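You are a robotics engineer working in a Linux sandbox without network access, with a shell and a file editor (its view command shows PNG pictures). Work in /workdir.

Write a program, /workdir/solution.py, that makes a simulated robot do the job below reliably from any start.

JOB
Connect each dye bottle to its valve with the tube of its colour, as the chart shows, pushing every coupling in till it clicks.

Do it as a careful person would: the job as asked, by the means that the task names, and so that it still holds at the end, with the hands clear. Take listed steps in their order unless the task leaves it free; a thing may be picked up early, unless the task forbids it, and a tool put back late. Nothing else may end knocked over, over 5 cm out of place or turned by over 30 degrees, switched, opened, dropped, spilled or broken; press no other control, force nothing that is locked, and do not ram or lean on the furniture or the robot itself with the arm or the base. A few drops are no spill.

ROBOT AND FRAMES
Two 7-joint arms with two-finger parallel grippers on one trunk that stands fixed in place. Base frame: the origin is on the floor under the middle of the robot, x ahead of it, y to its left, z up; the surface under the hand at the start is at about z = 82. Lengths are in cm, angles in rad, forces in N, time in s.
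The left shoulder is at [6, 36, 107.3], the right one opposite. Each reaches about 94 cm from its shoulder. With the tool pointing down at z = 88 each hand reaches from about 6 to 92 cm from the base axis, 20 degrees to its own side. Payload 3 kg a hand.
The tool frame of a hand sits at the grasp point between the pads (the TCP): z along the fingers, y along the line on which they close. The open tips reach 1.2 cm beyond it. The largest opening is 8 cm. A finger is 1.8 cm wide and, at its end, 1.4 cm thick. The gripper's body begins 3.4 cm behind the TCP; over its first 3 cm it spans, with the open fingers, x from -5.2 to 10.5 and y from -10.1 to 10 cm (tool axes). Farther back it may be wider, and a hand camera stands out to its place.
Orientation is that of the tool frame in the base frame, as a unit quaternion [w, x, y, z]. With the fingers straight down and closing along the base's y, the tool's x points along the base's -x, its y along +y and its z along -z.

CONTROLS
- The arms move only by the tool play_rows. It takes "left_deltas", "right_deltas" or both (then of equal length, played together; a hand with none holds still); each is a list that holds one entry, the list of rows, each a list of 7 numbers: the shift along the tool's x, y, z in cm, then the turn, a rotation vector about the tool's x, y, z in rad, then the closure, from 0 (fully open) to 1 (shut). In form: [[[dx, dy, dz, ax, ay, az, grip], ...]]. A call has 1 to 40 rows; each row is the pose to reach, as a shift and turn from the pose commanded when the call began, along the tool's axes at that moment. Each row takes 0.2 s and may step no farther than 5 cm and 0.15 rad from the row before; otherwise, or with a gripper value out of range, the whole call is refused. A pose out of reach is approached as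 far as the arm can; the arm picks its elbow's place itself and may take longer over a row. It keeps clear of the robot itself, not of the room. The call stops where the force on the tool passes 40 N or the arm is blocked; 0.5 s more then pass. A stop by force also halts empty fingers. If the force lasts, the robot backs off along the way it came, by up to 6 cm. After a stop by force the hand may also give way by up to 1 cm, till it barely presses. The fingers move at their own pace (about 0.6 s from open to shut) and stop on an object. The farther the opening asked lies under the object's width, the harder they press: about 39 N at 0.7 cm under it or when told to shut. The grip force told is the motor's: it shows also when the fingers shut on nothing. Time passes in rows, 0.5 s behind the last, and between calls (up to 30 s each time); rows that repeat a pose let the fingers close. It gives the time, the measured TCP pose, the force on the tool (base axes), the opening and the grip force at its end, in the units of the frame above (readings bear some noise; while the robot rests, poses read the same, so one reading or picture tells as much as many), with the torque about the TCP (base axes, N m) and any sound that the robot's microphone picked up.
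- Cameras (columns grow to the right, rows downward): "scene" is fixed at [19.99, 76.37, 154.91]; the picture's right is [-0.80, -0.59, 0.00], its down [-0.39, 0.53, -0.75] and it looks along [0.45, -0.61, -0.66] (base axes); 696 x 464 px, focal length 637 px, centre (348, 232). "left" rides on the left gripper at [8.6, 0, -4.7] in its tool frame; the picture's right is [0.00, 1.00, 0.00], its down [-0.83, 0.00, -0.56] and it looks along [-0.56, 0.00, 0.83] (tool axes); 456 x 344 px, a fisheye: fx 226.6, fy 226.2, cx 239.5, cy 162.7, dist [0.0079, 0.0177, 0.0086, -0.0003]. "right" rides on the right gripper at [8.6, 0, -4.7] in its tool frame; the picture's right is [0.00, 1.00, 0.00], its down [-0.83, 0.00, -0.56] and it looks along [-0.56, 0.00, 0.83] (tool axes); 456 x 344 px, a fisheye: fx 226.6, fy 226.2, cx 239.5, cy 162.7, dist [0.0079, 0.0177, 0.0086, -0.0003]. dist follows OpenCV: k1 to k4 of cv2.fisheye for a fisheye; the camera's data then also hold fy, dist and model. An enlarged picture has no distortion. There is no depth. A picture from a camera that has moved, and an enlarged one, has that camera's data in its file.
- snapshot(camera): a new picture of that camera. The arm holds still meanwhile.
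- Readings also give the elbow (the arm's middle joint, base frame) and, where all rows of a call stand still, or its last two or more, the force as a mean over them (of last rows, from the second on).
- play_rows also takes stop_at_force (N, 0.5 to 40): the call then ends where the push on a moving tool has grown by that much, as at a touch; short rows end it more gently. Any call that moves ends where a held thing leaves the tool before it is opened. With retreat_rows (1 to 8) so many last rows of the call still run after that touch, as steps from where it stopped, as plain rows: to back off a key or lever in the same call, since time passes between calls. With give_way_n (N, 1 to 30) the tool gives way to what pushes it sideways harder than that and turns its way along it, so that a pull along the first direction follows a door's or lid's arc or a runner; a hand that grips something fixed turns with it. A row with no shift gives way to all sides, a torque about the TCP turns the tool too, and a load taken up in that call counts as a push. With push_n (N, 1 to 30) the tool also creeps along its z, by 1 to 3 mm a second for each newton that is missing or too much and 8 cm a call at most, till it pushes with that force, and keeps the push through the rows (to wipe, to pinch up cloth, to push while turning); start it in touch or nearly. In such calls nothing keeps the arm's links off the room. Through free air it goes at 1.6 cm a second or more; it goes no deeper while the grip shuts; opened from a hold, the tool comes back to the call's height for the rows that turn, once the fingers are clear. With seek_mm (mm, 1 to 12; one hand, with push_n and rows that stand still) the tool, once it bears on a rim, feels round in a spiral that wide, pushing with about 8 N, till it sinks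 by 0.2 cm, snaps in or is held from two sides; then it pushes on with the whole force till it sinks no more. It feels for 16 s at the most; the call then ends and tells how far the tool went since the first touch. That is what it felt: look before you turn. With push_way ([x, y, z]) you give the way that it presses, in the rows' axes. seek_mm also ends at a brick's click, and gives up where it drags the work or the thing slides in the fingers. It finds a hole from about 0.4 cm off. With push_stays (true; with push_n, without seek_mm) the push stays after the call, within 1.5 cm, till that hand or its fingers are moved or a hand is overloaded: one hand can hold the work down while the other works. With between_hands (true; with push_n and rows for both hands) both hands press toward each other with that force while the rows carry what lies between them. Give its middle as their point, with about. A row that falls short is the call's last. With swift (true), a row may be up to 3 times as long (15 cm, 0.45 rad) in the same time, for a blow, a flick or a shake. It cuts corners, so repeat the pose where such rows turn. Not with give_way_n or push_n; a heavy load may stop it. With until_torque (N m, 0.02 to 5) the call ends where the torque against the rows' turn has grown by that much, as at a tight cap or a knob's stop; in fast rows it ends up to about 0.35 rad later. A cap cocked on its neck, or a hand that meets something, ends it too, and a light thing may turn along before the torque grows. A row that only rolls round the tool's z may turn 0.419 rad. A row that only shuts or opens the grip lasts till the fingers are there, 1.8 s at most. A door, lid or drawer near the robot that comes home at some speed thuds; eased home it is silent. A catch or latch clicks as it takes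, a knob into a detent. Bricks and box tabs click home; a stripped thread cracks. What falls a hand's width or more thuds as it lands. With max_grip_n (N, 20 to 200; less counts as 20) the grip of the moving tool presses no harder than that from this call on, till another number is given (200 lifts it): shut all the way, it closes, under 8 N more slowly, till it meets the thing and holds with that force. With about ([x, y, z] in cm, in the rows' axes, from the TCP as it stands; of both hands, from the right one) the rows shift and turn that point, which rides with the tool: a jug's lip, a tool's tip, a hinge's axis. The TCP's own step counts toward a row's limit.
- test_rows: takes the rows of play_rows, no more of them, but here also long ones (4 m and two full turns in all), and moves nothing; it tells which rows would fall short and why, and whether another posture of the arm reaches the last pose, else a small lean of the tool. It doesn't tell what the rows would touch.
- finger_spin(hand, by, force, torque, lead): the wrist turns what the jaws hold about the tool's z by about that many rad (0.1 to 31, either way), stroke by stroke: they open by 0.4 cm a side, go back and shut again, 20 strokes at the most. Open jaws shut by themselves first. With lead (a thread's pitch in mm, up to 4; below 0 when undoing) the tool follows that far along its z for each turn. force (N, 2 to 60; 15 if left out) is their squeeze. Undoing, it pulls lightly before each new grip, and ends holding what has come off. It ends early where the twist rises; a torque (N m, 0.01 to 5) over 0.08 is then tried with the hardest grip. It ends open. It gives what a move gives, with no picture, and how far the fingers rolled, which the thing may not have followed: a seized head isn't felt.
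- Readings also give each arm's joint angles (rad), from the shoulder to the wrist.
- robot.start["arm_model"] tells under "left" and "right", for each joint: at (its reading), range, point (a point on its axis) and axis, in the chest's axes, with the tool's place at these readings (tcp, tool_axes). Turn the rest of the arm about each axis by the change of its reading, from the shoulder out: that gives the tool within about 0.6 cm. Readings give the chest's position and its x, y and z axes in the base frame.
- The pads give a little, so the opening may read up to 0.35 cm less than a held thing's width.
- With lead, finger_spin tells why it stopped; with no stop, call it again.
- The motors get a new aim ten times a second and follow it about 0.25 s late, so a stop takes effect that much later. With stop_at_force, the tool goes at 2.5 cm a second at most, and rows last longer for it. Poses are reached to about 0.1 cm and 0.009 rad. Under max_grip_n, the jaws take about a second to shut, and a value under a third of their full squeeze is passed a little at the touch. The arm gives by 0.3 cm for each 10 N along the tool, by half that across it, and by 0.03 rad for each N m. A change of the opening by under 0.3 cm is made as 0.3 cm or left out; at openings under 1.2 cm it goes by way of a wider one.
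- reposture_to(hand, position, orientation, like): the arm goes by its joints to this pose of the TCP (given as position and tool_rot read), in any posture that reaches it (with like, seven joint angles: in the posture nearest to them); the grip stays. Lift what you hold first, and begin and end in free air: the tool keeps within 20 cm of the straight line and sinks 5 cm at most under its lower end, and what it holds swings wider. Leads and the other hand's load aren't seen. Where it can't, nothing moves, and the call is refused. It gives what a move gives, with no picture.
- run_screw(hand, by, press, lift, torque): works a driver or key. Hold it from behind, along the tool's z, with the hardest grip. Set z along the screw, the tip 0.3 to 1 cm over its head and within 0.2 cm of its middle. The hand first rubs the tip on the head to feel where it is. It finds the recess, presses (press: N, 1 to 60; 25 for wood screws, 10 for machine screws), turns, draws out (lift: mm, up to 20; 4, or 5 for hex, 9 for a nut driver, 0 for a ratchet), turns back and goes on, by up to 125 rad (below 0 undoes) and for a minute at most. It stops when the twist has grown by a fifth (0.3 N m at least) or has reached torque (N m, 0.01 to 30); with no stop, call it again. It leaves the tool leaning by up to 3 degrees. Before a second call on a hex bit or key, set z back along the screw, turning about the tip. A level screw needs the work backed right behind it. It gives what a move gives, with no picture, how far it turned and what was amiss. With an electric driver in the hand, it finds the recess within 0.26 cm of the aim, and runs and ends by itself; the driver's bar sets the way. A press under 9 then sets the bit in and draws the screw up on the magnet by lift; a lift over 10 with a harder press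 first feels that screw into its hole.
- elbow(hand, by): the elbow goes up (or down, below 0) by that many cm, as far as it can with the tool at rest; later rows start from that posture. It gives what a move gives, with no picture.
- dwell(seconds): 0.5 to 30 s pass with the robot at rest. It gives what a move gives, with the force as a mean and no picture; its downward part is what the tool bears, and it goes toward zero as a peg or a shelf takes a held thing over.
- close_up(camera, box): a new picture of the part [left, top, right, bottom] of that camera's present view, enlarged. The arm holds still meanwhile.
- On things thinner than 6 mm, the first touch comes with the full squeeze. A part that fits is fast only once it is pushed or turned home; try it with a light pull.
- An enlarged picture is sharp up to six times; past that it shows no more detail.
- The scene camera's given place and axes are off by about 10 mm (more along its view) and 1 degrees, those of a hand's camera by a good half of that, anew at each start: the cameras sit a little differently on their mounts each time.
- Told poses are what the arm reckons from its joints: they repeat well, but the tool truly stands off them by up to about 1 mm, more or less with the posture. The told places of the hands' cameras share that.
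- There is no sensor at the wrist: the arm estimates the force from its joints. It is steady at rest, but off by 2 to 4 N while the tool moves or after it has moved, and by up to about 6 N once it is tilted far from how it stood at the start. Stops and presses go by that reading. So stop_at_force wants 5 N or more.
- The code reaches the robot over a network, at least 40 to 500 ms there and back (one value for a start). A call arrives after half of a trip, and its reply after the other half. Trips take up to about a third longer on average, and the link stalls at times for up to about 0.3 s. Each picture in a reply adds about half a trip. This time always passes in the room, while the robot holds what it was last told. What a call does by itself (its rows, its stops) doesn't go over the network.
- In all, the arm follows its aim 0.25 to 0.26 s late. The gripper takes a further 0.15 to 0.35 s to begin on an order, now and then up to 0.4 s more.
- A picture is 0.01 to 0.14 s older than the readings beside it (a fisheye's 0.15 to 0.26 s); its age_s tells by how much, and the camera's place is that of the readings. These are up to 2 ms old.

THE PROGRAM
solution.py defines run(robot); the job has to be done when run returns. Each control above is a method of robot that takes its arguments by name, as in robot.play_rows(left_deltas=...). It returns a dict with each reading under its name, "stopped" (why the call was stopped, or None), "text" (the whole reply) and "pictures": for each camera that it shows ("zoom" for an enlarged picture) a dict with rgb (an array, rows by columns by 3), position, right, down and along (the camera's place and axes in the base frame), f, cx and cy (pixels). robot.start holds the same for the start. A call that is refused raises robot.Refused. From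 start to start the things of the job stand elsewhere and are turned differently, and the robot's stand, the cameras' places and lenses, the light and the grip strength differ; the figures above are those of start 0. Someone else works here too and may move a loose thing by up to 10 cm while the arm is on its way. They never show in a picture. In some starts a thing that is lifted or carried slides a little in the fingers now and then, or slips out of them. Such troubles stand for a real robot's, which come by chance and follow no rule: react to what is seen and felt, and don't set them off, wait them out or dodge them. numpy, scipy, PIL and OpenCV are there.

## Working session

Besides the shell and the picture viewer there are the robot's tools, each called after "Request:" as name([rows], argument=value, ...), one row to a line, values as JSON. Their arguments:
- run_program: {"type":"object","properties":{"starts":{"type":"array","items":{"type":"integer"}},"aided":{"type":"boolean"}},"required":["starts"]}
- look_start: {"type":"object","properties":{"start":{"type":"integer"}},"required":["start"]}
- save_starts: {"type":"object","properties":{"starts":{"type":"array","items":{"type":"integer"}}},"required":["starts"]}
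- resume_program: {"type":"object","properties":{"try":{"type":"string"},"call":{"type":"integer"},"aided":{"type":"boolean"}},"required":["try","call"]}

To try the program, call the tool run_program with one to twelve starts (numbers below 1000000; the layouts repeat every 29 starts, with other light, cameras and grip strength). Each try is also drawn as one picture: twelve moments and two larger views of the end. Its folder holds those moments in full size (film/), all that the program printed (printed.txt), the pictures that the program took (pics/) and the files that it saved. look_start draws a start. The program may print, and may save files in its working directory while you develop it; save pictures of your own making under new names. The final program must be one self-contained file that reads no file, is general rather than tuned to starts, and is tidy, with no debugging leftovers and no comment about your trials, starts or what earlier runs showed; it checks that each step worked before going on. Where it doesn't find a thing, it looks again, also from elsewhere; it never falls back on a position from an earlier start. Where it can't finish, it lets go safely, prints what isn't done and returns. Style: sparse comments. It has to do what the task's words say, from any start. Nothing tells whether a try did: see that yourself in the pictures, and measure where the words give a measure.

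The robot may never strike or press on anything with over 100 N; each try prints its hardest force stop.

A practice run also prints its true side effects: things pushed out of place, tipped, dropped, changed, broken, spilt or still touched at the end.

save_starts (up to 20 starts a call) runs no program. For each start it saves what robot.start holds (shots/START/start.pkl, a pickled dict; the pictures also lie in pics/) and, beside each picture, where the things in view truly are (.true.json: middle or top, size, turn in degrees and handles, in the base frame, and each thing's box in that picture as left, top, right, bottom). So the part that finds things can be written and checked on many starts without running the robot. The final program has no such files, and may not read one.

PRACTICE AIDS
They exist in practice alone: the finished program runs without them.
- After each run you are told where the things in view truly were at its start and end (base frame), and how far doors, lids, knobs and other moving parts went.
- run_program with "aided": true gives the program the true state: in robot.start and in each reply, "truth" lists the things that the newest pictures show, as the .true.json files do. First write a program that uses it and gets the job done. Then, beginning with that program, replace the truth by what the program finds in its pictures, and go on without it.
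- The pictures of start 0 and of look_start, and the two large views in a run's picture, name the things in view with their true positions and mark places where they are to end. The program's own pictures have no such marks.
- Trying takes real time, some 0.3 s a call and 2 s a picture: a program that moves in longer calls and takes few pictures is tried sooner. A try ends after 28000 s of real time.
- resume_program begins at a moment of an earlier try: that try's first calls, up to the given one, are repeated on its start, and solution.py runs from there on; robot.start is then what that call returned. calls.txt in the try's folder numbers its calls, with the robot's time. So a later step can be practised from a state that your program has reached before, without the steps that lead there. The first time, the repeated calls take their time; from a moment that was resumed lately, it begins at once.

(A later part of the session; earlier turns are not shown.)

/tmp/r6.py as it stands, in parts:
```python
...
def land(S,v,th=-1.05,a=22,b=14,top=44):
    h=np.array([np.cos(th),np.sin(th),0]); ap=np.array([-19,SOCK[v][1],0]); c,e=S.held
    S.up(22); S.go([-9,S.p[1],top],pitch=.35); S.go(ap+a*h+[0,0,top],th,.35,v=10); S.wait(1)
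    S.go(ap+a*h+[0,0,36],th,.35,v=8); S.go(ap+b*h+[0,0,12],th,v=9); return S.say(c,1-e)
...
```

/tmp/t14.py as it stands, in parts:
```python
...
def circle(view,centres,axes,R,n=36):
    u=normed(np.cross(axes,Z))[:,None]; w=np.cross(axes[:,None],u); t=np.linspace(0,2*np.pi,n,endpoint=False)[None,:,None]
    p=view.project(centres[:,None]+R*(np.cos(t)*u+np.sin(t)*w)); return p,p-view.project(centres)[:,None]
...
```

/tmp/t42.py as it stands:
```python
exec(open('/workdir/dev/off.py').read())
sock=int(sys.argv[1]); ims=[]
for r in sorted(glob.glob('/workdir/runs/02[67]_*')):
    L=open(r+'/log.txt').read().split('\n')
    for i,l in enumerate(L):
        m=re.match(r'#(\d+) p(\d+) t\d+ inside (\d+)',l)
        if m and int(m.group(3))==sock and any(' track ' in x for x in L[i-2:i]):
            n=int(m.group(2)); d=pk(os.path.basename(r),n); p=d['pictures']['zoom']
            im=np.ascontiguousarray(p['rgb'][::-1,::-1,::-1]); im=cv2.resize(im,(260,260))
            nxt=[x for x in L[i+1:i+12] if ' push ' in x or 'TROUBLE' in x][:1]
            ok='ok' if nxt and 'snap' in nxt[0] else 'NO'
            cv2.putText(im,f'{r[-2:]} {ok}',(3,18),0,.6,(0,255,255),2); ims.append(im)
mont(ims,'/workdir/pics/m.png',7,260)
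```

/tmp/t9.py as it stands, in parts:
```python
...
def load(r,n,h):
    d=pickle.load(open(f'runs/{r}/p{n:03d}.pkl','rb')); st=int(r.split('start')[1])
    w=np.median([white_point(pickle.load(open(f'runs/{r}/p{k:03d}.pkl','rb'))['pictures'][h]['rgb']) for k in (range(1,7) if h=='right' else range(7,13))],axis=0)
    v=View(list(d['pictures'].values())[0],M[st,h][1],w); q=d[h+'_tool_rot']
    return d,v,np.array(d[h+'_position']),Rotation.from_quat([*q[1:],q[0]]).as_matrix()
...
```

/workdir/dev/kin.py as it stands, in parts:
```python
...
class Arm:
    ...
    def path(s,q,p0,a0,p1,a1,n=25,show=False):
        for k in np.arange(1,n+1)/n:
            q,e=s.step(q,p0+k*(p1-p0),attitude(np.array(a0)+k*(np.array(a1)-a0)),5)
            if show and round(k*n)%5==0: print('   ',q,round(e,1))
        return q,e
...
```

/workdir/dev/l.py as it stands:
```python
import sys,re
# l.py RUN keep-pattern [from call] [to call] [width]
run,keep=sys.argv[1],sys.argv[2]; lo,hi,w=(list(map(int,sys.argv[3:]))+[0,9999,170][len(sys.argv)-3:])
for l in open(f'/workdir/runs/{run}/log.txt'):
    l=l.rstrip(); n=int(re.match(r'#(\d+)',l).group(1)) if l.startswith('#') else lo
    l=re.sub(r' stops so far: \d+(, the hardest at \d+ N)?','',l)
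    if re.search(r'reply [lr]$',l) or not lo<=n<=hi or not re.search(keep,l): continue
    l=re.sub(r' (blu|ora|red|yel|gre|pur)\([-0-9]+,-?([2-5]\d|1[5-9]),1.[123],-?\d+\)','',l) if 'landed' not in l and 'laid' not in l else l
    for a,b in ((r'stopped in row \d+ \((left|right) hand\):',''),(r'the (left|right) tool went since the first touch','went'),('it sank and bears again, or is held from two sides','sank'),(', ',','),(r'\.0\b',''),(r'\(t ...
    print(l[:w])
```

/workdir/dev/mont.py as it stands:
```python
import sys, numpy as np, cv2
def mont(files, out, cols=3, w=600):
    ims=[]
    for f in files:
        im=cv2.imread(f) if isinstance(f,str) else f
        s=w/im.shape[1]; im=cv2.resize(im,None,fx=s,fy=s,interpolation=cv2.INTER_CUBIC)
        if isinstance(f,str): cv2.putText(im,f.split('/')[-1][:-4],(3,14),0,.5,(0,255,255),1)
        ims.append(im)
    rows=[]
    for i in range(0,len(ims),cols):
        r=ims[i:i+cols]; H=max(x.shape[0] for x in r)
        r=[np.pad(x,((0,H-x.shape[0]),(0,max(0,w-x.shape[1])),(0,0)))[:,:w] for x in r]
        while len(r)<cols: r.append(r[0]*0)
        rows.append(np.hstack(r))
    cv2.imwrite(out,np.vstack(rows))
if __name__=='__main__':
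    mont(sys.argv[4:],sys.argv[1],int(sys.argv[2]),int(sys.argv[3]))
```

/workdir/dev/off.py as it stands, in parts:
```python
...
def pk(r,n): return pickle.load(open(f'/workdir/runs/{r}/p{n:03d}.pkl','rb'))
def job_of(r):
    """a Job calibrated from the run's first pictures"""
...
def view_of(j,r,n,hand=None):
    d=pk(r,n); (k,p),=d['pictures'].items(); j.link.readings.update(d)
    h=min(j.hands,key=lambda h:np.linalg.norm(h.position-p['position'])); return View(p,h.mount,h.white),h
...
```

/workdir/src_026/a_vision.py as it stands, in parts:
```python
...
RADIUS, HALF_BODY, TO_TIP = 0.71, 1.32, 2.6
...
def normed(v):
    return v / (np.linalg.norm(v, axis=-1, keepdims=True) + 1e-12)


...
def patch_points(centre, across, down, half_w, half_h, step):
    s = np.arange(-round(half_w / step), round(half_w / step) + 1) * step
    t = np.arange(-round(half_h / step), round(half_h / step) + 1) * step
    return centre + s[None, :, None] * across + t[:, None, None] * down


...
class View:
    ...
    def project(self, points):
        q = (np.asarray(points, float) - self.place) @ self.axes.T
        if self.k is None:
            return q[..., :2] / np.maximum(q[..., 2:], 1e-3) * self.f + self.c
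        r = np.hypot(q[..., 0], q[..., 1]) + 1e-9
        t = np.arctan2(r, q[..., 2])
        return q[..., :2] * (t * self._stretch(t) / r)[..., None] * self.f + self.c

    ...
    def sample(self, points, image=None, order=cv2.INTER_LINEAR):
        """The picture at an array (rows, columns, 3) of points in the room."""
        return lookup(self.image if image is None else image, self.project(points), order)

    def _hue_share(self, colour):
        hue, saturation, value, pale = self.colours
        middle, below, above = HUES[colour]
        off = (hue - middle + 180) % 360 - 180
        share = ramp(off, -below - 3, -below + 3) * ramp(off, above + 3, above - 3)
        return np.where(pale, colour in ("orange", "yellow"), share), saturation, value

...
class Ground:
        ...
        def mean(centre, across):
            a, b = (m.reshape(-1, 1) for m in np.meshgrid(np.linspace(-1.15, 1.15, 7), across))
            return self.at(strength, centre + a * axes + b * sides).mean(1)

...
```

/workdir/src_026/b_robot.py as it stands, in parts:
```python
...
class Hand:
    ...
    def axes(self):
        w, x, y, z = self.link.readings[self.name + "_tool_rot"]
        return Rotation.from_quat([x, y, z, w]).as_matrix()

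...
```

```bash
cd /workdir && sed -n 374,402p src/c_job.py; cp -r src src_027; python dev/l.py 027_start69 "ADVANCE|PLUGGED|TROUBLE|inside|push|width|gauge" 0 400 200 | tail -40
```

```text
    def let_go(self, hand):
        """Opens the fingers and lifts them clear, tipping off any tube that has caught on a pad."""
        hand.held = None
        if hand.closure < 0.9:
            return
        hand.grip(OPENING)
        with contextlib.suppress(Trouble):
            hand.rise(max(CARRY, hand.position[2] - hand.bench + 4.5))
        hand.grip(8)
        start, angles = hand.position, hand.angles
        for shift, lift in ((3, 1), (6, 3), (9, 0), (6, 6)):
            if not (side := hand.snag()):
                return
            note("SNAG", side, shift)
            aside = start + side * shift * heading(angles[0] + np.pi / 2) + lift * Z
            hand.move(aside, (*angles[:2], side * 0.9), step=1, stop_at_force=8)
            hand.move(hand.position + 2 * Z, step=0.5, stop_at_force=6)
            hand.move(hand.position, (*angles[:2], 0), settle=2)

    def lay(self, hand, point, angles):
        """Puts what the hand holds down on the bench or tray under that point."""
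        above = np.array([*point[:2], hand.bench + tip_depth(LEAN) + 3.2])
        self.hints[hand.held.colour] = above - 4 * Z
        self.travel(hand, above, angles, height=CARRY, step=2.5)
        hand.move(above - 3.1 * Z, step=0.35, stop_at_force=7)
        self.let_go(hand)
        note("laid", self.unit.local(point), ends(self))

    def gauge(self, hand, socket):
#143 p34 t261 push 21 False ['snap'] [.71,-.04,-.03] [-16.7,3.8,-1] yellow [55.64,-1.71,91.51] TRUE ([56.7,-1.8,90.8],180,0)
#153 p35 t280 PLUGGED 7
#158 p36 t288 ADVANCE green 1 right 0 .9 TRUE ([55,-44.7,83.2],12,0) ([55.8,-48.6,83.2],12,0)
#165 p37 t299 width 1.29
#176 p39 t323 gauge green [42.53,-3.75,92.8] [.97,-.01,-.24] .86 [.28,-.03,-.7] [1,0,.01] 1.29 TRUE ([43.1,-3.7,92.6],0,14)
#196 p42 t363 inside 1 green [47.47,-1.55,84.81] [1,-.02,0] .96 [.69,.02,.07] TRUE ([47.8,-1.6,84.6],-1,-1)
#199 p42 t369 width 1.29
#205 p42 t383 push 21 False ['snap'] [.62,0,.03] [-20,1.1,-3] green [47.57,-1.51,85.52] TRUE ([48.4,-1.6,84.6],-1,0)
#215 p43 t404 PLUGGED 1 gre(-13,-10,.6,-62)
#220 p44 t413 ADVANCE green 9 right 0 .09 TRUE ([48.4,-1.6,84.6],-1,0) ([36.3,-17.3,82.7],-62,0)
#227 p45 t425 width 1.32
#233 p47 t436 gauge green [42.46,-12.13,92.79] [.94,-.01,-.33] .9 [.38,-.03,-.72] [1,0,.04] 1.32 TRUE ([43,-12.1,92.6],-4,19)
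#243 p47 t462 push 21 False ['snap'] [.55,.02,.01] [-10.1,.4,-2.2] green [55.68,-10.28,91.53] TRUE ([56.6,-10.2,90.8],-1,1)
#253 p48 t481 PLUGGED 9
#256 p49 t485 ADVANCE red 2 right 0 .9 TRUE ([53.4,-36.9,83.2],12,0) ([54.2,-40.8,83.2],12,0)
#263 p50 t496 width 1.29
#274 p52 t519 gauge red [42.55,-8,92.86] [.97,-.01,-.25] .85 [.31,-.02,-.65] [1,0,0] 1.29 TRUE ([43.1,-8,92.7],-1,15)
#294 p55 t560 inside 2 red [47.29,-5.79,84.84] [1,-.01,.01] 1 [.58,-.02,.09] TRUE ([47.8,-5.9,84.5],0,-2)
#298 p55 t567 width 1.32
#304 p55 t582 push 21 False [] [.36,-.03,-.02] [-18.2,4.4,1.6] red [47.32,-5.71,85.53] TRUE ([47.7,-5.8,84.4],0,-6)
#305 p55 t584 push 23 False [] [.96,-.03,.05] [-18.1,3.1,5.5] red [47.92,-5.72,85.6] TRUE ([47.8,-5.8,84.4],-1,-5)
#306 p55 t588 push 23 False [] [1.28,-.02,.05] [-22.5,5.9,7] red [48.24,-5.71,85.6] TRUE ([47.8,-5.8,84.4],0,-6)
#307 p55 t589 push None True [] [1.37,.03,.09] [3.8,-.2,-1.3] red [48.33,-5.66,85.64] TRUE ([47.9,-5.8,84.4],-1,-5)
#318 p57 t611 gauge red [40.94,-8.85,92.79] [.96,.04,-.29] .82 [-.87,.09,-1.25] [1,.02,-.05] 1.32 TRUE ([41.4,-8.9,92.7],-1,8)
#318 p57 t611 TROUBLE the red coupling sits badly in the fingers gre(-2,5,2.5,5) gre(7,-2,8.7,5) red(-12,-11,.6,-72) red(-7,0,10.6,-1) yel(-2,10,2.5,6) yel(6,6,8.8,11) [[.037,.393,.895,2.093,-.426,.84
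#334 p61 t637 inside 0 yellow [46.88,1.82,84.56] [1,.03,0] 0 [1,0,0] TRUE ([45.3,-2.1,88.2],133,5)
#335 p62 t637 inside 1 green [47,-2.38,84.56] [1,.03,0] 0 [1,0,0] TRUE ([40.4,-5.9,84.6],18,0)
#336 p63 t637 inside 7 yellow [55.74,-1.98,90.77] [1,.01,-.04] .08 [1.45,.15,0] TRUE ([45.3,-2.1,88.2],133,5)
#339 p65 t640 inside 9 green [56.15,-10.38,90.78] [1,.05,-.03] .09 [1.62,.15,.02] TRUE ([51,-11.3,90.8],18,0)
#342 p67 t643 inside 0 yellow [46.88,1.82,84.56] [1,.03,0] 0 [1,0,0] TRUE ([45.3,-2.1,88.2],133,5)
#343 p68 t643 inside 1 green [47,-2.38,84.56] [1,.03,0] 0 [1,0,0] TRUE ([40.4,-5.9,84.6],18,0)
#344 p69 t643 inside 7 yellow [55.43,-2.38,90.75] [.99,.09,-.09] .24 [1.13,-.24,-.01] TRUE ([45.3,-2.1,88.2],133,5)
#347 p71 t647 inside 1 green [47,-2.38,84.56] [1,.03,0] 0 [1,0,0] TRUE ([40.4,-5.9,84.6],18,0)
#348 p72 t647 inside 7 yellow [56.32,-1.68,90.79] [1,.02,-.05] .25 [2.04,.44,.03] TRUE ([45.3,-2.1,88.2],133,5)
#349 p73 t647 inside 9 green [56.9,-10.72,90.75] [1,.04,-.01] .24 [2.37,-.21,-.01] TRUE ([51,-11.3,90.8],18,0)
#353 p74 t656 ADVANCE red 2 left 0 3.29 TRUE ([40.2,6.8,83.9],-6,-5) ([37.4,-22.3,82.7],-74,0)
#360 p75 t668 width .24
#360 p75 t668 TROUBLE the red tube is not in the fingers as it should be gre(-8,3,2.5,18) gre(2,-3,8.7,18) red(-12,-13,.6,-73) red(-7,15,.6,0) yel(-3,6,6,-41) yel(-9,7,2.5,19) [[-.117,.202,.752,2.625,
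#371 p78 t687 ADVANCE red 2 left 0 .77 TRUE ([41.7,5.7,83],9,18) ([37.4,-22.2,82.7],-70,0)
#378 p79 t700 width 1.29
```

```bash
cd /workdir && python /tmp/t42.py 2
```

```text
(no output)
```

View /workdir/pics/m.png

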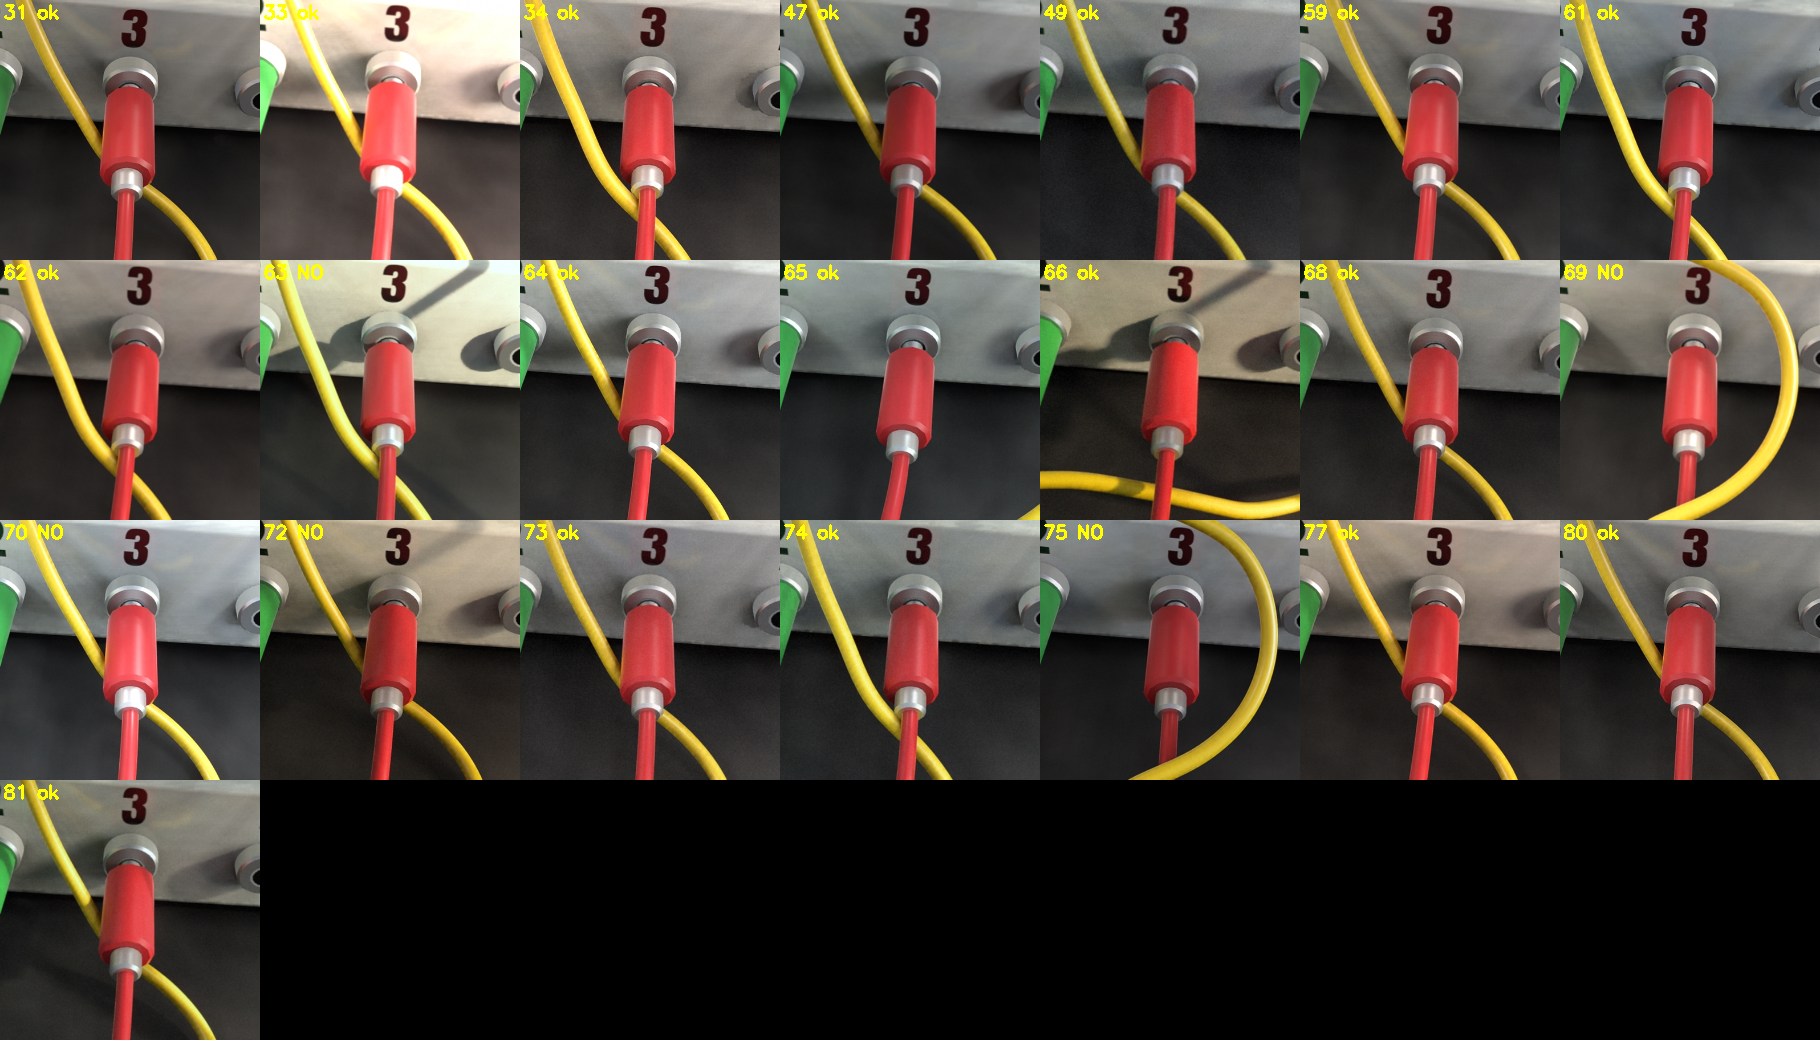

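```bash
cd /workdir && cat > /tmp/s1.py <<'EOF'
import glob,re,ast,numpy as np,collections
# near 'shown' against true offset; second-end positions; regrip outcomes
rows=[];land=collections.defaultdict(list)
for r in sorted(glob.glob('/workdir/runs/02[67]_*')):
    L=open(r+'/log.txt').read().split('\n'); seen=set()
    for i,l in enumerate(L):
        m=re.match(r'#(\d+) p(\d+) t\d+ near (\w+) (\[.*?\]) (\[.*?\]) ([\d.]+) TRUE \((\[.*?\])',l)
        if m:
            d=np.linalg.norm(np.subtract(eval(m.group(4)),eval(m.group(7)))); rows.append((float(m.group(6)),d,r[-2:],m.group(1)))
        m=re.match(r'#\d+ p\d+ t\d+ PLUGGED (\d+) (.*)',l)
        if m and int(m.group(1))<6:
            c=['yel','gre','red','pur','blu','ora'][int(m.group(1))]
            e=re.findall(c+r'\(([^)]*)\)',m.group(2))
            if len(e)==1: land[c].append(r[-2:]+':'+e[0])
rows.sort()
print([(a,round(b,1),c,d) for a,b,c,d in rows[:25]], len(rows))
print([(a,round(b,1),c,d) for a,b,c,d in rows if b>1.5])
for c,v in land.items(): print(c,' '.join(v))
EOF
python /tmp/s1.py; python - <<'EOF'
import json,glob,numpy as np
for s in range(0,29,2):
    T=json.load(open(glob.glob(f'/workdir/shots/{s}/pics/*scene.true.json')[0]))
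    T=T if isinstance(T,list) else T.get('things',T)
    print(s,[(t['name'],t['centre'],t.get('size'),t.get('yaw')) for t in T if 'tray' in t['name'] or 'unit' in t['name']])
EOF
```

```text
[(0.38, np.float64(14.4), '66', '93'), (0.39, np.float64(4.6), '66', '144'), (0.41, np.float64(14.1), '66', '118'), (0.42, np.float64(0.4), '33', '163'), (0.48, np.float64(14.5), '66', '177'), (0.51, np.float64(1.1), '33', '95'), (0.59, np.float64(0.4), '72', '97'), (0.59, np.float64(0.8), '81', '113'), (0.61, np.float64(0.9), '64', '81'), (0.64, np.float64(1.3), '69', '356'), (0.7, np.float64(0.2), '33', '111'), (0.74, np.float64(0.8), '63', '577'), (0.81, np.float64(0.6), '47', '83'), (0.84, np.float64(0.4), '33', '305'), (0.84, np.float64(0.6), '67', '270'), (0.84, np.float64(0.7), '66', '507'), (0.84, np.float64(0.7), '77', '81'), (0.85, np.float64(0.4), '72', '311'), (0.86, np.float64(0.3), '72', '213'), (0.87, np.float64(0.5), '31', '278'), (0.88, np.float64(0.4), '33', '405'), (0.88, np.float64(0.5), '64', '181'), (0.88, np.float64(0.6), '49', '82'), (0.9, np.float64(0.3), '62', '182'), (0.9, np.float64(0.4), '74', '182')] 249
[(0.38, np.float64(14.4), '66', '93'), (0.39, np.float64(4.6), '66', '144'), (0.41, np.float64(14.1), '66', '118'), (0.48, np.float64(14.5), '66', '177')]
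yel 31:-12,-6,0.7,-59 33:-11,-5,0.5,-57 34:-12,-4,0.6,-58 42:-12,-5,0.6,-58 47:-12,-4,0.7,-58 49:-12,-5,0.8,-58 59:-12,-4,0.7,-59 61:-12,-4,0.5,-57 62:-12,-7,0.8,-60 63:-12,-4,0.7,-58 64:-12,-4,0.6,-57 65:-12,-4,0.6,-57 67:-11,-11,0.7,-68 68:-12,-6,0.6,-60 69:-12,-5,0.6,-55 70:-9,-0,0.6,-42 72:-11,-11,0.6,-67 73:-7,-5,0.6,-38 74:-11,-6,0.7,-57 75:-12,-5,0.6,-55 77:-12,-5,0.7,-58 80:-10,-1,0.6,-44 81:-11,-11,0.6,-68
gre 31:-12,-9,0.7,-56 33:-12,-10,0.5,-60 34:-13,-10,0.6,-64 42:-13,-11,0.6,-65 47:-12,-9,0.7,-59 49:-12,-8,0.8,-58 59:-12,-9,0.7,-61 61:-10,-13,0.5,-59 62:-12,-8,0.8,-58 63:-13,-11,0.7,-65 64:-12,-10,0.6,-60 65:-12,-8,0.6,-58 66:-12,-9,0.6,-57 67:-13,-10,0.7,-63 68:-12,-9,0.6,-59 69:-13,-10,0.6,-62 70:-12,-10,0.6,-61 72:-12,-8,0.6,-59 73:-12,-9,0.6,-59 74:-13,-9,0.7,-61 75:-13,-10,0.6,-62 77:-12,-10,0.7,-61 80:-12,-8,0.6,-57 81:-12,-9,0.6,-56
red 31:-13,-13,0.7,-61 33:-12,-13,0.5,-62 34:-13,-13,0.6,-59 42:-13,-12,0.6,-60 47:-12,-13,0.7,-60 49:-12,-12,0.8,-58 59:-12,-13,0.7,-59 61:-13,-12,0.5,-60 62:-12,-13,0.8,-60 63:-13,-14,0.7,-65 64:-12,-12,0.6,-58 65:-12,-10,0.6,-63 66:-13,-13,0.6,-60 67:-13,-13,0.7,-62 68:-12,-12,0.6,-58 70:-12,-13,0.6,-57 72:-12,-12,0.6,-59 73:-12,-12,0.6,-57 74:-12,-13,0.7,-60 75:-3,-3,0.6,40 77:-12,-12,0.7,-57 80:-12,-15,0.6,-62 81:-12,-13,0.6,-60
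blu 31:-11,-22,1.3,-56 33:-11,-21,0.7,-55 34:-12,-23,1.3,-60 42:-11,-21,1.3,-49 47:-11,-22,0.7,-51 49:-12,-21,0.7,-54 59:-12,-22,1.0,-54 61:-11,-21,0.7,-55 62:-11,-20,0.7,-49 63:-12,-24,1.3,-65 64:-13,-22,0.8,-62 65:-12,-23,1.3,-56 67:-12,-21,0.5,-57 68:-12,-21,0.7,-57 70:-13,-21,0.7,-59 72:-13,-21,0.7,-58 73:-12,-21,0.7,-55 74:-14,-22,0.7,-65 77:-13,-21,0.8,-58 80:-9,-18,0.9,-32 81:-12,-22,1.4,-54
ora 31:-12,-25,1.3,-52 33:-12,-25,0.7,-59 34:-12,-26,1.3,-56 42:-11,-26,1.3,-52 47:-10,-21,0.7,-79 49:-12,-26,0.7,-59 59:-12,-26,1.1,-56 61:-12,-26,0.7,-58 62:-13,-25,0.7,-58 63:-13,-25,1.3,-60 64:-14,-26,0.8,-66 65:-13,-25,1.3,-55 67:-13,-27,0.5,-62 68:-13,-25,0.7,-60 70:-12,-26,0.7,-61 72:-13,-26,0.7,-60 73:-13,-25,0.7,-59 74:-12,-26,1.3,-52 77:-13,-28,0.8,-64 80:-11,-26,0.7,-56 81:-12,-25,1.3,-56
0 []
2 []
4 []
6 []
8 []
10 []
12 []
14 []
16 []
18 []
20 []
22 []
24 []
26 []
28 []
```

```bash
cd /workdir && cat > /tmp/s2.py <<'EOF'
import glob,re,ast,numpy as np,collections
D=[];P=collections.Counter();bad=[]
for r in sorted(glob.glob('/workdir/runs/02[3-7]_*')):
    L=open(r+'/log.txt').read().split('\n')
    for i,l in enumerate(L):
        m=re.match(r'#(\d+) p(\d+) t\d+ inside (\d+) \w+ \[.*?\] \[.*?\] ([\d.]+) (\[.*?\])',l)
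        if m and any(' track ' in x for x in L[i-2:i]):
            d=eval(m.group(5))[0]; D.append((d,int(m.group(3)),r[-10:]))
            n=0;ok=False
            for x in L[i+1:i+40]:
                if ' push ' in x:
                    n+=1
                    if 'snap' in x: ok=True;break
                if 'TROUBLE' in x or ' gauge ' in x: break
            P[n,ok]+=1
            if not ok: bad.append((r[-11:],m.group(1),m.group(3),d,n))
D.sort(); print(len(D),D[:6],D[-6:]); print(P); print(bad); print(collections.Counter(s for _,s,_ in D))
EOF
python /tmp/s2.py; grep -h " depths " runs/026*/log.txt | cut -c1-200
```

```text
125 [(-1.67, 4, '23_start55'), (-1.54, 2, '23_start29'), (0.39, 4, '26_start63'), (0.51, 2, '26_start65'), (0.53, 5, '27_start77'), (0.54, 4, '27_start70')] [(0.77, 8, '26_start49'), (0.79, 5, '26_start64'), (0.8, 1, '27_start67'), (0.85, 5, '26_start42'), (1.12, 4, '27_start67'), (1.41, 5, '26_start63')]
Counter({(1, True): 105, (2, True): 10, (0, False): 3, (4, False): 3, (2, False): 2, (4, True): 2})
[('023_start29', '271', '2', -1.54, 2), ('023_start55', '452', '4', -1.67, 0), ('026_start59', '469', '4', 0.64, 4), ('026_start63', '570', '5', 1.41, 0), ('027_start69', '294', '2', 0.58, 4), ('027_start75', '278', '2', 0.63, 2), ('027_start77', '436', '4', 0.67, 4), ('027_start80', '634', '4', 0.69, 0)]
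Counter({1: 32, 2: 28, 4: 26, 8: 18, 5: 14, 6: 5, 7: 1, 11: 1})
#633 p106 t1172 depths {0: 1.22, 1: 1.23, 2: 1.3, 3: 1.33, 4: 1.37, 5: 1.42, 6: 1.12, 7: 1.08, 8: 1.21, 9: 1.25, 10: 1.34, 11: 1.35} unseen set()
#855 p131 t1975 depths {0: 0.86, 1: 1.0, 2: 1.17, 3: 1.34, 4: 1.51, 5: 1.69, 6: 0.79, 7: 0.89, 8: 1.2, 9: 1.24, 10: 1.39, 11: 1.5} unseen set()
#623 p103 t1130 depths {0: 1.35, 1: 1.33, 2: 1.36, 3: 1.37, 4: 1.36, 5: 1.39, 6: 1.3, 7: 1.24, 8: 1.39, 9: 1.32, 10: 1.34, 11: 1.32} unseen set()
#660 p106 t1301 depths {0: 1.53, 1: 1.61, 2: 1.75, 3: 1.86, 4: 1.99, 5: 2.09, 6: 1.46, 7: 1.53, 8: 1.62, 9: 1.8, 10: 1.91, 11: 2.01} unseen set()
#629 p104 t1184 depths {0: 1.51, 1: 1.45, 2: 1.45, 3: 1.27, 4: 1.32, 5: 1.19, 6: 1.44, 7: 1.33, 8: 1.39, 9: 1.24, 10: 1.24, 11: 1.1} unseen set()
#675 p112 t1375 depths {0: 1.3, 1: 1.34, 2: 1.38, 3: 1.42, 4: 1.47, 5: 1.34, 6: 1.27, 7: 1.22, 8: 1.35, 9: 1.38, 10: 1.45, 11: 1.41} unseen set()
#688 p110 t1438 depths {0: 1.33, 1: 1.32, 2: 1.36, 3: 1.22, 4: 1.41, 5: 1.41, 6: 1.26, 7: 1.23, 8: 1.35, 9: 1.3, 10: 1.36, 11: 1.37} unseen set()
#642 p110 t1430 depths {0: 1.55, 1: 1.46, 2: 1.43, 3: 1.39, 4: 1.34, 5: 1.27, 6: 1.47, 7: 1.44, 8: 1.37, 9: 1.32, 10: 1.28, 11: 1.2} unseen set()
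#627 p106 t1302 depths {0: 1.56, 1: 1.53, 2: 1.52, 3: 1.44, 4: 1.42, 5: 1.35, 6: 1.45, 7: 1.44, 8: 1.48, 9: 1.34, 10: 1.4, 11: 1.36} unseen set()
#669 p108 t1244 depths {0: 1.06, 1: 1.13, 2: 1.18, 3: 1.25, 4: 1.19, 5: 1.36, 6: 1.04, 7: 1.15, 8: 1.21, 9: 1.12, 10: 1.3, 11: 1.26} unseen set()
#710 p114 t1416 depths {0: 1.43, 1: 1.42, 2: 1.42, 3: 1.46, 4: 1.45, 5: 1.45, 6: 1.41, 7: 1.29, 8: 1.36, 9: 1.33, 10: 1.35, 11: 1.39} unseen set()
#618 p102 t1187 depths {0: 1.28, 1: 1.46, 2: 1.44, 3: 1.29, 4: 1.37, 5: 1.36, 6: 1.44, 7: 1.27, 8: 1.42, 9: 1.32, 10: 1.34, 11: 1.28} unseen set()
```

```bash
cd /workdir && python dev/l.py 026_start59 . 455 540 190 | grep -v "reply" | head -40; echo; python dev/l.py 027_start77 . 425 500 190 | grep -v reply | head -30; echo;  python dev/l.py 026_start63 . 545 580 190 | grep -v reply | head -20; python dev/l.py 027_start67 "inside 4|push|PLUGGED 4|pressed" 440 520 190
```

```text
#455 p68 t968 in True [.18,-.02,.01] [-3.2,-.7,1] blue [56.95,-9.29,85.88] TRUE ([58.1,-9.3,84.7],0,1)
#456 p68 t973 pressed [.6,-.01,.04] [-7.2,-.9,1.9] blue [57.37,-9.28,85.91] TRUE ([58.4,-9.4,84.7],0,2)
#465 p69 t992 posture left [.25,-.688,-.492,2.59,-.325,.997,-.021] [-.086,-.616,-.195,2.601,-.077,.955,-.22] [.04,.02,-.03]
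#467 p70 t997 track [.08,-.13,.19] .07 [5,10] 4 4 False
#469 p71 t999 inside 4 blue [58.09,-9.29,84.89] [1,0,0] .98 [.64,.04,.13] TRUE ([58.4,-9.4,84.7],0,2)
#472 p71 t1006 width 1.32
#473 p71 t1008 posture left [-.086,-.618,-.195,2.601,-.077,.955,-.22] [.888,-1.121,-.92,2.524,-.881,1.351,.419] [.03,.04,.01]
#477 p71 t1018 hold [-.04,.02,.04] [1.8,3.1,26.5] [2.37,-1.145,-1.941,2.073,-1.925,.424,-.103]
#478 p71 t1020 push 21 False [] [.24,.04,-.02] [-20.2,-7.3,1] blue [57.86,-9.41,85.59] TRUE ([58.6,-9.3,84.7],0,3)
#479 p71 t1023 push 23 False [] [.85,-.05,-.01] [-20,-8,.4] blue [58.47,-9.5,85.6] TRUE ([59.2,-9.4,84.7],0,3)
#480 p71 t1026 push 23 False [] [1.19,-.08,-.07] [-21.6,-9.4,.9] blue [58.81,-9.53,85.54] TRUE ([59.5,-9.4,84.7],0,2)
#481 p71 t1028 push None True [] [1.41,-.1,-.1] [3.4,-3.1,.5] blue [59.03,-9.55,85.51] TRUE ([59.7,-9.5,84.6],1,1)
#486 p71 t1041 posture left [.846,-1.105,-.899,2.545,-.857,1.325,.407] [-.087,-.639,-.194,2.616,-.086,.956,-.211] [-.02,-.01,-.02]
#490 p72 t1048 track [.52,-.09,0] 2.62 [5,8] 4 5 False
#490 p72 t1048 track [2.43,-.18,0] -7.77 [5] 4 1 True
#492 p73 t1051 track [.52,-.08,0] 2.46 [4,5,8,10] 4 5 False
#494 p74 t1053 gauge blue [54.16,-11.76,93.08] [.97,.04,-.26] .9 [.23,.1,-.69] [1,0,-.01] 1.32 TRUE ([54.6,-11.8,92.8],5,16)
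#499 p74 t1063 posture left [-.087,-.637,-.195,2.616,-.086,.955,-.211] [.873,-1.131,-.909,2.539,-.881,1.353,.419] [.01,.08,0]
#503 p74 t1074 hold [.02,-.01,.03] [1.9,2.7,26.8] [2.384,-1.124,-1.946,2.068,-1.957,.436,-.017]
#504 p74 t1075 aim [.04,.26,.1] blue [57.41,-9.76,85.49] socket [60.82,-9.41,84.75] [.136,.396,.281,2.286,-.496,.216,.82] TRUE ([58.1,-9.6,84.6],3,1)
#505 p74 t1079 in True [.14,.02,-.01] [-1.2,-.7,.3] blue [58.13,-9.68,85.51] TRUE ([58.8,-9.5,84.6],3,1)
#506 p74 t1083 pressed [.66,.04,0] [-8.4,.3,.7] blue [58.65,-9.64,85.52] TRUE ([59.4,-9.5,84.6],3,1)
#507 p74 t1085 push 21 False ['snap'] [.52,-.01,0] [-15.8,-2.9,1.4] blue [59.17,-9.63,85.52] TRUE ([59.9,-9.5,84.6],3,1)
#517 p75 t1106 posture left [.848,-1.098,-.901,2.543,-.85,1.319,.408] [-.091,-.635,-.188,2.615,-.08,.958,-.213] [-.05,.02,.02]
#517 p75 t1106 PLUGGED 4 blu(-12,-22,1,-54) ora(4,25,1,2) ora(4,29,1,1)
#519 p75 t1110 survey right [-9,-20.41,17.37]
#520 p76 t1110 seen blue [49.56,-25.54,83.2] [.59,-.81,-.04] [-11.95,-21.94,-1.55] 0 False [0,0] TRUE ([49.7,-25.8,83.2],-54,1)
#520 p76 t1110 ADVANCE blue 8 right 0 .9 TRUE ([59.9,-9.5,84.6],2,1) ([49.7,-25.8,83.2],-54,1)
#523 p77 t1116 near blue [49.54,-25.52,83.41] [.6,-.8,-.03] .96 TRUE ([49.7,-25.8,83.2],-54,1)
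#526 p77 t1121 touch right 0 0 [-.93,.35,0] 2.92 True [.06,-.05,.48] [-.073,.164,.321,2.569,-.976,.457,2.063]
#529 p77 t1126 touch right 0 0 [-.93,.35,0] 2.92 True [.02,-.01,.46] [-.075,.164,.323,2.569,-.977,.457,2.065]
#530 p77 t1128 width 1.29
#534 p78 t1137 track [.01,0,0] 2.46 [5,8,10] 3 5 False
#536 p79 t1139 gauge blue [53.81,-3.32,92.45] [.93,.01,-.36] .84 [.55,.07,-1.22] [1,-.04,.01] 1.29 TRUE ([54.2,-3.4,92.1],-3,22)
#538 p79 t1144 aim [.08,.37,0] blue [65.11,-.99,92.24] socket [68.77,-.66,90.95] [.272,.496,.286,1.892,-.604,.51,.918] TRUE ([66.1,-.9,90.8],3,1)
#539 p79 t1148 in True [.17,.01,-.02] [-1.6,.5,-.3] blue [65.82,-.86,92.25] TRUE ([66.8,-.8,90.8],3,1)
#540 p79 t1152 pressed [.64,-.03,-.05] [-9.4,-2.2,2.3] blue [66.29,-.88,92.22] TRUE ([67.2,-.8,90.8],4,1)

#432 p66 t855 posture left [.176,-.686,-.433,2.608,-.274,.986,-.061] [-.086,-.634,-.197,2.611,-.08,.96,-.215] [.04,-.02,.02]
#434 p67 t859 track [.01,-.02,-.08] -.13 [5,10] 4 5 False
#436 p68 t861 inside 4 blue [52.11,-9.35,84.68] [1,.01,-.02] .96 [.67,0,.14] TRUE ([52.6,-9.3,84.7],0,2)
#439 p68 t868 width 1.32
#440 p68 t870 posture left [-.086,-.632,-.199,2.611,-.082,.96,-.215] [.876,-1.127,-.911,2.536,-.881,1.351,.419] [.05,0,0]
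#444 p68 t880 hold [0,-.02,0] [2.3,2,26.9] [2.292,-1.103,-1.89,2.241,-2.075,.466,.089]
#445 p68 t882 push 21 False [] [.12,.01,.01] [-21.3,-2.8,.5] blue [51.69,-9.41,85.46] TRUE ([52.6,-9.3,84.7],0,4)
#446 p68 t885 push 23 False [] [.68,-.06,.02] [-22.1,-5.4,.8] blue [52.25,-9.48,85.47] TRUE ([53.1,-9.4,84.7],0,4)
#447 p68 t888 push 23 False [] [.72,-.07,0] [-20.4,-4.3,.3] blue [52.29,-9.49,85.45] TRUE ([53.2,-9.4,84.7],0,4)
#448 p68 t889 push None True [] [.86,-.09,-.01] [1.4,-1.5,1] blue [52.43,-9.51,85.44] TRUE ([53.3,-9.4,84.7],0,3)
#453 p68 t902 posture left [.853,-1.103,-.906,2.539,-.857,1.321,.405] [-.077,-.63,-.206,2.609,-.077,.956,-.218] [-.01,-.01,0]
#457 p69 t909 track [.42,-.1,0] 1.81 [4,5,8] 4 4 False
#459 p70 t911 gauge blue [48.1,-11.7,92.69] [.95,.03,-.32] .95 [.35,-.01,-.77] [1,-.01,-.08] 1.32 TRUE ([48.6,-11.7,92.6],4,19)
#459 p70 t911 lean .33 .33
#464 p70 t920 posture left [-.077,-.63,-.208,2.609,-.079,.956,-.216] [.876,-1.133,-.916,2.538,-.88,1.342,.421] [.02,.02,-.03]
#468 p70 t930 hold [-.04,-.01,-.01] [2.2,1.9,26.8] [2.3,-1.086,-1.892,2.241,-2.079,.478,.138]
#469 p70 t932 aim [.04,.33,.1] blue [51.02,-9.66,85.39] socket [54.67,-9.45,84.54] [.168,.298,.243,2.44,-.97,.117,1.318] TRUE ([52,-9.5,84.7],2,0)
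#470 p70 t935 in True [.16,-.01,-.09] [-3,-1.1,-1.1] blue [51.81,-9.63,85.27] TRUE ([52.8,-9.5,84.6],2,0)
#471 p70 t940 pressed [.64,-.01,-.07] [-9.1,-2.4,-1.5] blue [52.29,-9.61,85.29] TRUE ([53.2,-9.5,84.6],2,0)
#472 p70 t942 push 21 False ['snap'] [.52,0,.01] [-11.5,-.6,-3.8] blue [52.81,-9.59,85.3] TRUE ([53.8,-9.5,84.6],2,1)
#482 p71 t962 posture left [.852,-1.096,-.906,2.538,-.85,1.318,.401] [-.07,-.627,-.211,2.609,-.086,.955,-.209] [.04,.02,-.1]
#482 p71 t962 PLUGGED 4 blu(-13,-21,.8,-58)
#484 p71 t965 survey right [-9.09,-20.57,17.49]
#485 p72 t965 seen blue [42.14,-24.68,83.01] [.53,-.85,-.03] [-13,-21.13,-1.52] 0 False [0,0] TRUE ([42.5,-24.9,82.7],-58,0)
#485 p72 t965 ADVANCE blue 8 right 0 .9 TRUE ([53.8,-9.5,84.6],2,0) ([42.5,-24.9,82.7],-58,0)
#488 p73 t970 near blue [42.22,-24.53,82.79] [.54,-.84,-.02] .96 TRUE ([42.5,-24.9,82.7],-58,0)
#491 p73 t976 touch right 0 0 [-1,.36,0] 2.92 True [-.02,.02,-.07] [-1.299,-.326,1.796,2.815,-.197,.237,1.705]
#492 p73 t977 width 1.29
#496 p74 t986 track [.03,-.01,0] 1.8 [5,8,10] 3 6 False
#498 p75 t988 gauge blue [48,-3.33,92.48] [.95,.02,-.31] .96 [.67,.03,-.81] [1,-.01,.06] 1.32 TRUE ([48.5,-3.3,92.3],2,18)

#549 p81 t1034 aim [-.01,.24,0] orange [46.19,-8.47,85.43] socket [49.82,-8.35,84.61] [.572,.45,.269,2.117,-.632,.499,1.34] TRUE ([47,-8.5,84.7],-1,1)
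#550 p81 t1036 in True [.05,.11,-.05] [-2.8,-.4,-1.6] orange [46.84,-8.39,85.43] TRUE ([47.7,-8.4,84.6],-1,1)
#551 p81 t1041 pressed [.22,.09,-.08] [-6.9,1.1,-1.1] orange [47.01,-8.41,85.4] TRUE ([47.8,-8.4,84.6],0,1)
#552 p81 t1045 pressed [.27,.08,-.08] [-7.3,2,-2] orange [47.06,-8.42,85.4] TRUE ([47.9,-8.4,84.6],0,1)
#554 p81 t1047 aim [-.01,.24,0] orange [46.15,-8.54,85.63] socket [49.82,-8.35,84.61] [.576,.447,.265,2.121,-.627,.496,1.335] TRUE ([47,-8.6,84.8],0,1)
#555 p81 t1050 in True [-.09,.03,.2] [-3.2,-.7,-.9] orange [46.7,-8.47,85.68] TRUE ([47.5,-8.5,84.9],-1,1)
#556 p81 t1054 pressed [.1,.02,.02] [-7.9,0,-3.1] orange [46.89,-8.48,85.5] TRUE ([47.7,-8.5,84.7],0,1)
#557 p81 t1058 pressed [.61,-.1,.06] [-8,-2.3,-3.1] orange [47.4,-8.6,85.54] TRUE ([48.2,-8.6,84.7],-1,3)
#566 p82 t1074 posture left [.063,-.627,-.452,2.564,-.227,.97,-.227] [-.103,-.592,-.302,2.569,-.112,.955,-.316] [-.02,-.01,-.01]
#568 p83 t1078 track [.26,-.15,-.05] .23 [5] 2 4 False
#570 p84 t1080 inside 5 orange [49,-8.48,84.58] [1,-.02,-.03] .35 [1.41,.03,.03] TRUE ([46.9,-9.2,82.8],-9,4)
#570 p84 t1080 TROUBLE the orange coupling is no longer in its socket ora(-3,-11,.8,-9) [[-.103,-.592,-.302,2.567,-.113,.955,-.316],[-.096,.03,.663,2.566,-.229,.293,.782]]
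#573 p84 t1087 survey right [-7.87,-10.48,17.31]
#574 p85 t1087 seen orange [46.55,-9.1,82.97] [1,-.04,.01] [-3.63,-11.08,-1.58] 0 False [.57,.57] TRUE ([46.9,-9.2,82.8],-9,4)
#574 p85 t1087 seen orange [37.11,-23.14,82.8] [.64,-.77,-.02] [-13.13,-25.08,-1.75] .13 True [0,0] TRUE ([37.1,-23.4,83.3],-56,3)
#574 p85 t1087 ADVANCE orange 5 right 0 .57 TRUE ([46.9,-9.2,82.8],-9,4) ([37.1,-23.4,83.3],-56,3)
#577 p86 t1090 near orange [46.25,-8.95,83.12] [.99,-.16,-.07] .74 TRUE ([46.9,-9.2,82.8],-9,4)
#580 p86 t1096 touch right 0 .21 [-.16,.18,0] 2.22 False [0,.02,-.21] [-.096,.319,.621,2.475,-.874,.384,1.459]
#452 p76 t855 inside 4 blue [58.11,.81,84.75] [.94,-.13,-.32] .67 [1.12,.3,-.04] TRUE ([57.8,.7,84.6],0,0)
#461 p76 t874 push 21 False [] [.16,-.01,.04] [-20.7,-9.3,-.2] blue [57.74,.59,85.45] TRUE ([58,.8,84.5],-2,-3)
#462 p76 t877 push 23 False [] [.64,-.03,.09] [-22.9,-10.8,.6] blue [58.22,.56,85.5] TRUE ([58.4,.7,84.5],-1,-2)
#463 p76 t880 push 23 False [] [.69,-.04,.08] [-21.2,-9.5,1.8] blue [58.27,.55,85.49] TRUE ([58.5,.7,84.5],-1,-3)
#464 p76 t882 push None True ['snap'] [1.08,-.03,.06] [.3,-4.2,-.3] blue [58.66,.56,85.47] TRUE ([58.9,.7,84.5],-1,-3)
#474 p77 t901 PLUGGED 4 blu(-12,-21,.5,-57) ora(3,28,1,-1) ora(3,32,1,-1)
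#503 p81 t960 pressed [.73,-.06,.02] [-9.5,-1.4,-.3] blue [65.42,9.24,91.66] TRUE ([66.5,9.2,90.8],0,1)
#504 p81 t961 push 21 False ['snap'] [.51,-.03,0] [-10,-1.2,-2.1] blue [65.93,9.22,91.66] TRUE ([67,9.2,90.8],0,1)
```

```bash
cd /workdir && cat > /tmp/t43.py <<'EOF'
exec(open('/workdir/dev/off.py').read())
ims=[]
for r,n in (('027_start69',57),('027_start75',50),('027_start69',52),('026_start33',39),('026_start59',74),('027_start77',70)):
    j=job_of(r)
    L=[l for l in open(f'/workdir/runs/{r}/log.txt') if ' gauge ' in l]
    ps=[int(re.search(r' p(\d+)',l).group(1)) for l in L]; n=min(ps,key=lambda p:abs(p-n))
    v,h=view_of(j,r,n); im=np.ascontiguousarray(pk(r,n)['pictures']['zoom']['rgb'][:,:,::-1])
    for p in itertools.product((-0.9,0,0.9),(-0.5,0.5),(-1.2,-0.4,0.4)):
        q=v.project(h.position+h.axes@np.array(p)); cv2.circle(im,tuple(np.round(q).astype(int).tolist()),2,(255,255,0) if p[0]>0 else (255,0,255),-1)
    ims.append(np.ascontiguousarray(im[::-1,::-1]))
mont(ims,'/workdir/pics/m.png',3,456)
EOF
python /tmp/t43.py
```

```text
(no output)
```

View /workdir/pics/m.png

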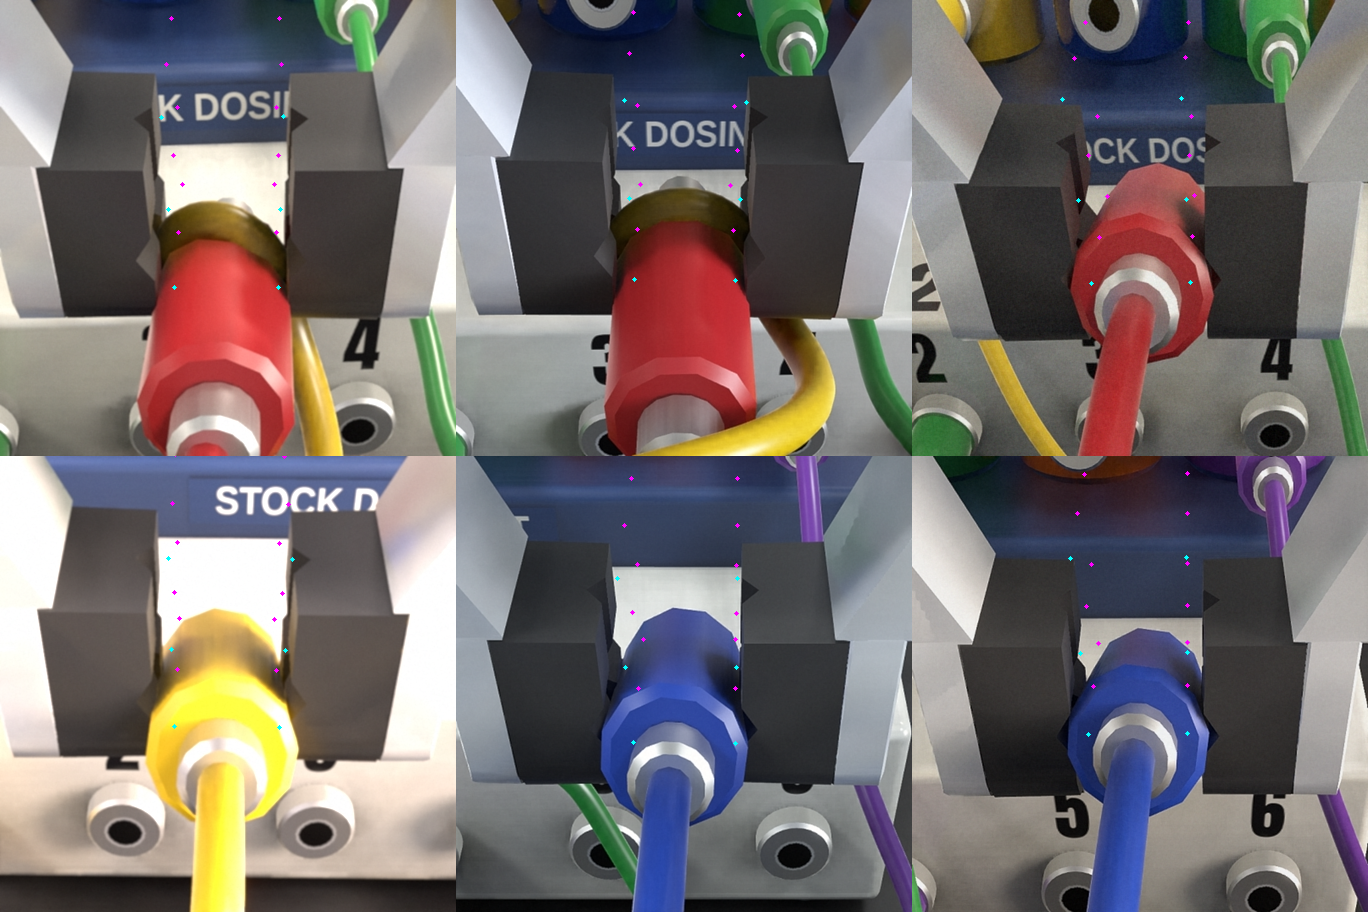

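```bash
cd /workdir && cat > /tmp/t44.py <<'EOF'
exec(open('/workdir/dev/off.py').read())
def crossed(v,colour,middle,axis):
    left=normed(np.cross(Z,axis))
    top=patch_points(middle+RADIUS*np.cross(axis,left),axis,left,1.1,0.25,0.05)
    share,s,val=v._hue_share(colour)
    f=(share<0.1)&(s>0.4)&(val>0.08)
    return v.sample(top,f.astype(np.float32)).mean()
out=[]
for r in sorted(glob.glob('/workdir/runs/02[67]_*')):
    r=os.path.basename(r); j=job_of(r)
    for l in open(f'/workdir/runs/{r}/log.txt'):
        m=re.match(r'#\d+ p(\d+) t\d+ gauge (\w+) (\[.*?\]) (\[.*?\]) ([\d.]+)',l)
        if m and float(m.group(5))>0.5:
            v,h=view_of(j,r,int(m.group(1)))
            out.append((round(float(crossed(v,m.group(2),np.array(eval(m.group(3))),normed(np.array(eval(m.group(4)))))),2),r[-2:],m.group(1),m.group(2)))
out.sort(reverse=True); print(len(out),out[:14])
EOF
python /tmp/t44.py
```

```text
285 [(0.3, '70', '28', 'yellow'), (0.3, '67', '103', 'orange'), (0.27, '47', '89', 'orange'), (0.19, '64', '99', 'orange'), (0.11, '34', '24', 'yellow'), (0.11, '33', '39', 'yellow'), (0.1, '68', '37', 'green'), (0.1, '63', '93', 'orange'), (0.09, '33', '116', 'orange'), (0.08, '33', '21', 'yellow'), (0.07, '65', '87', 'orange'), (0.07, '47', '37', 'green'), (0.06, '68', '85', 'orange'), (0.06, '42', '91', 'orange')]
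```

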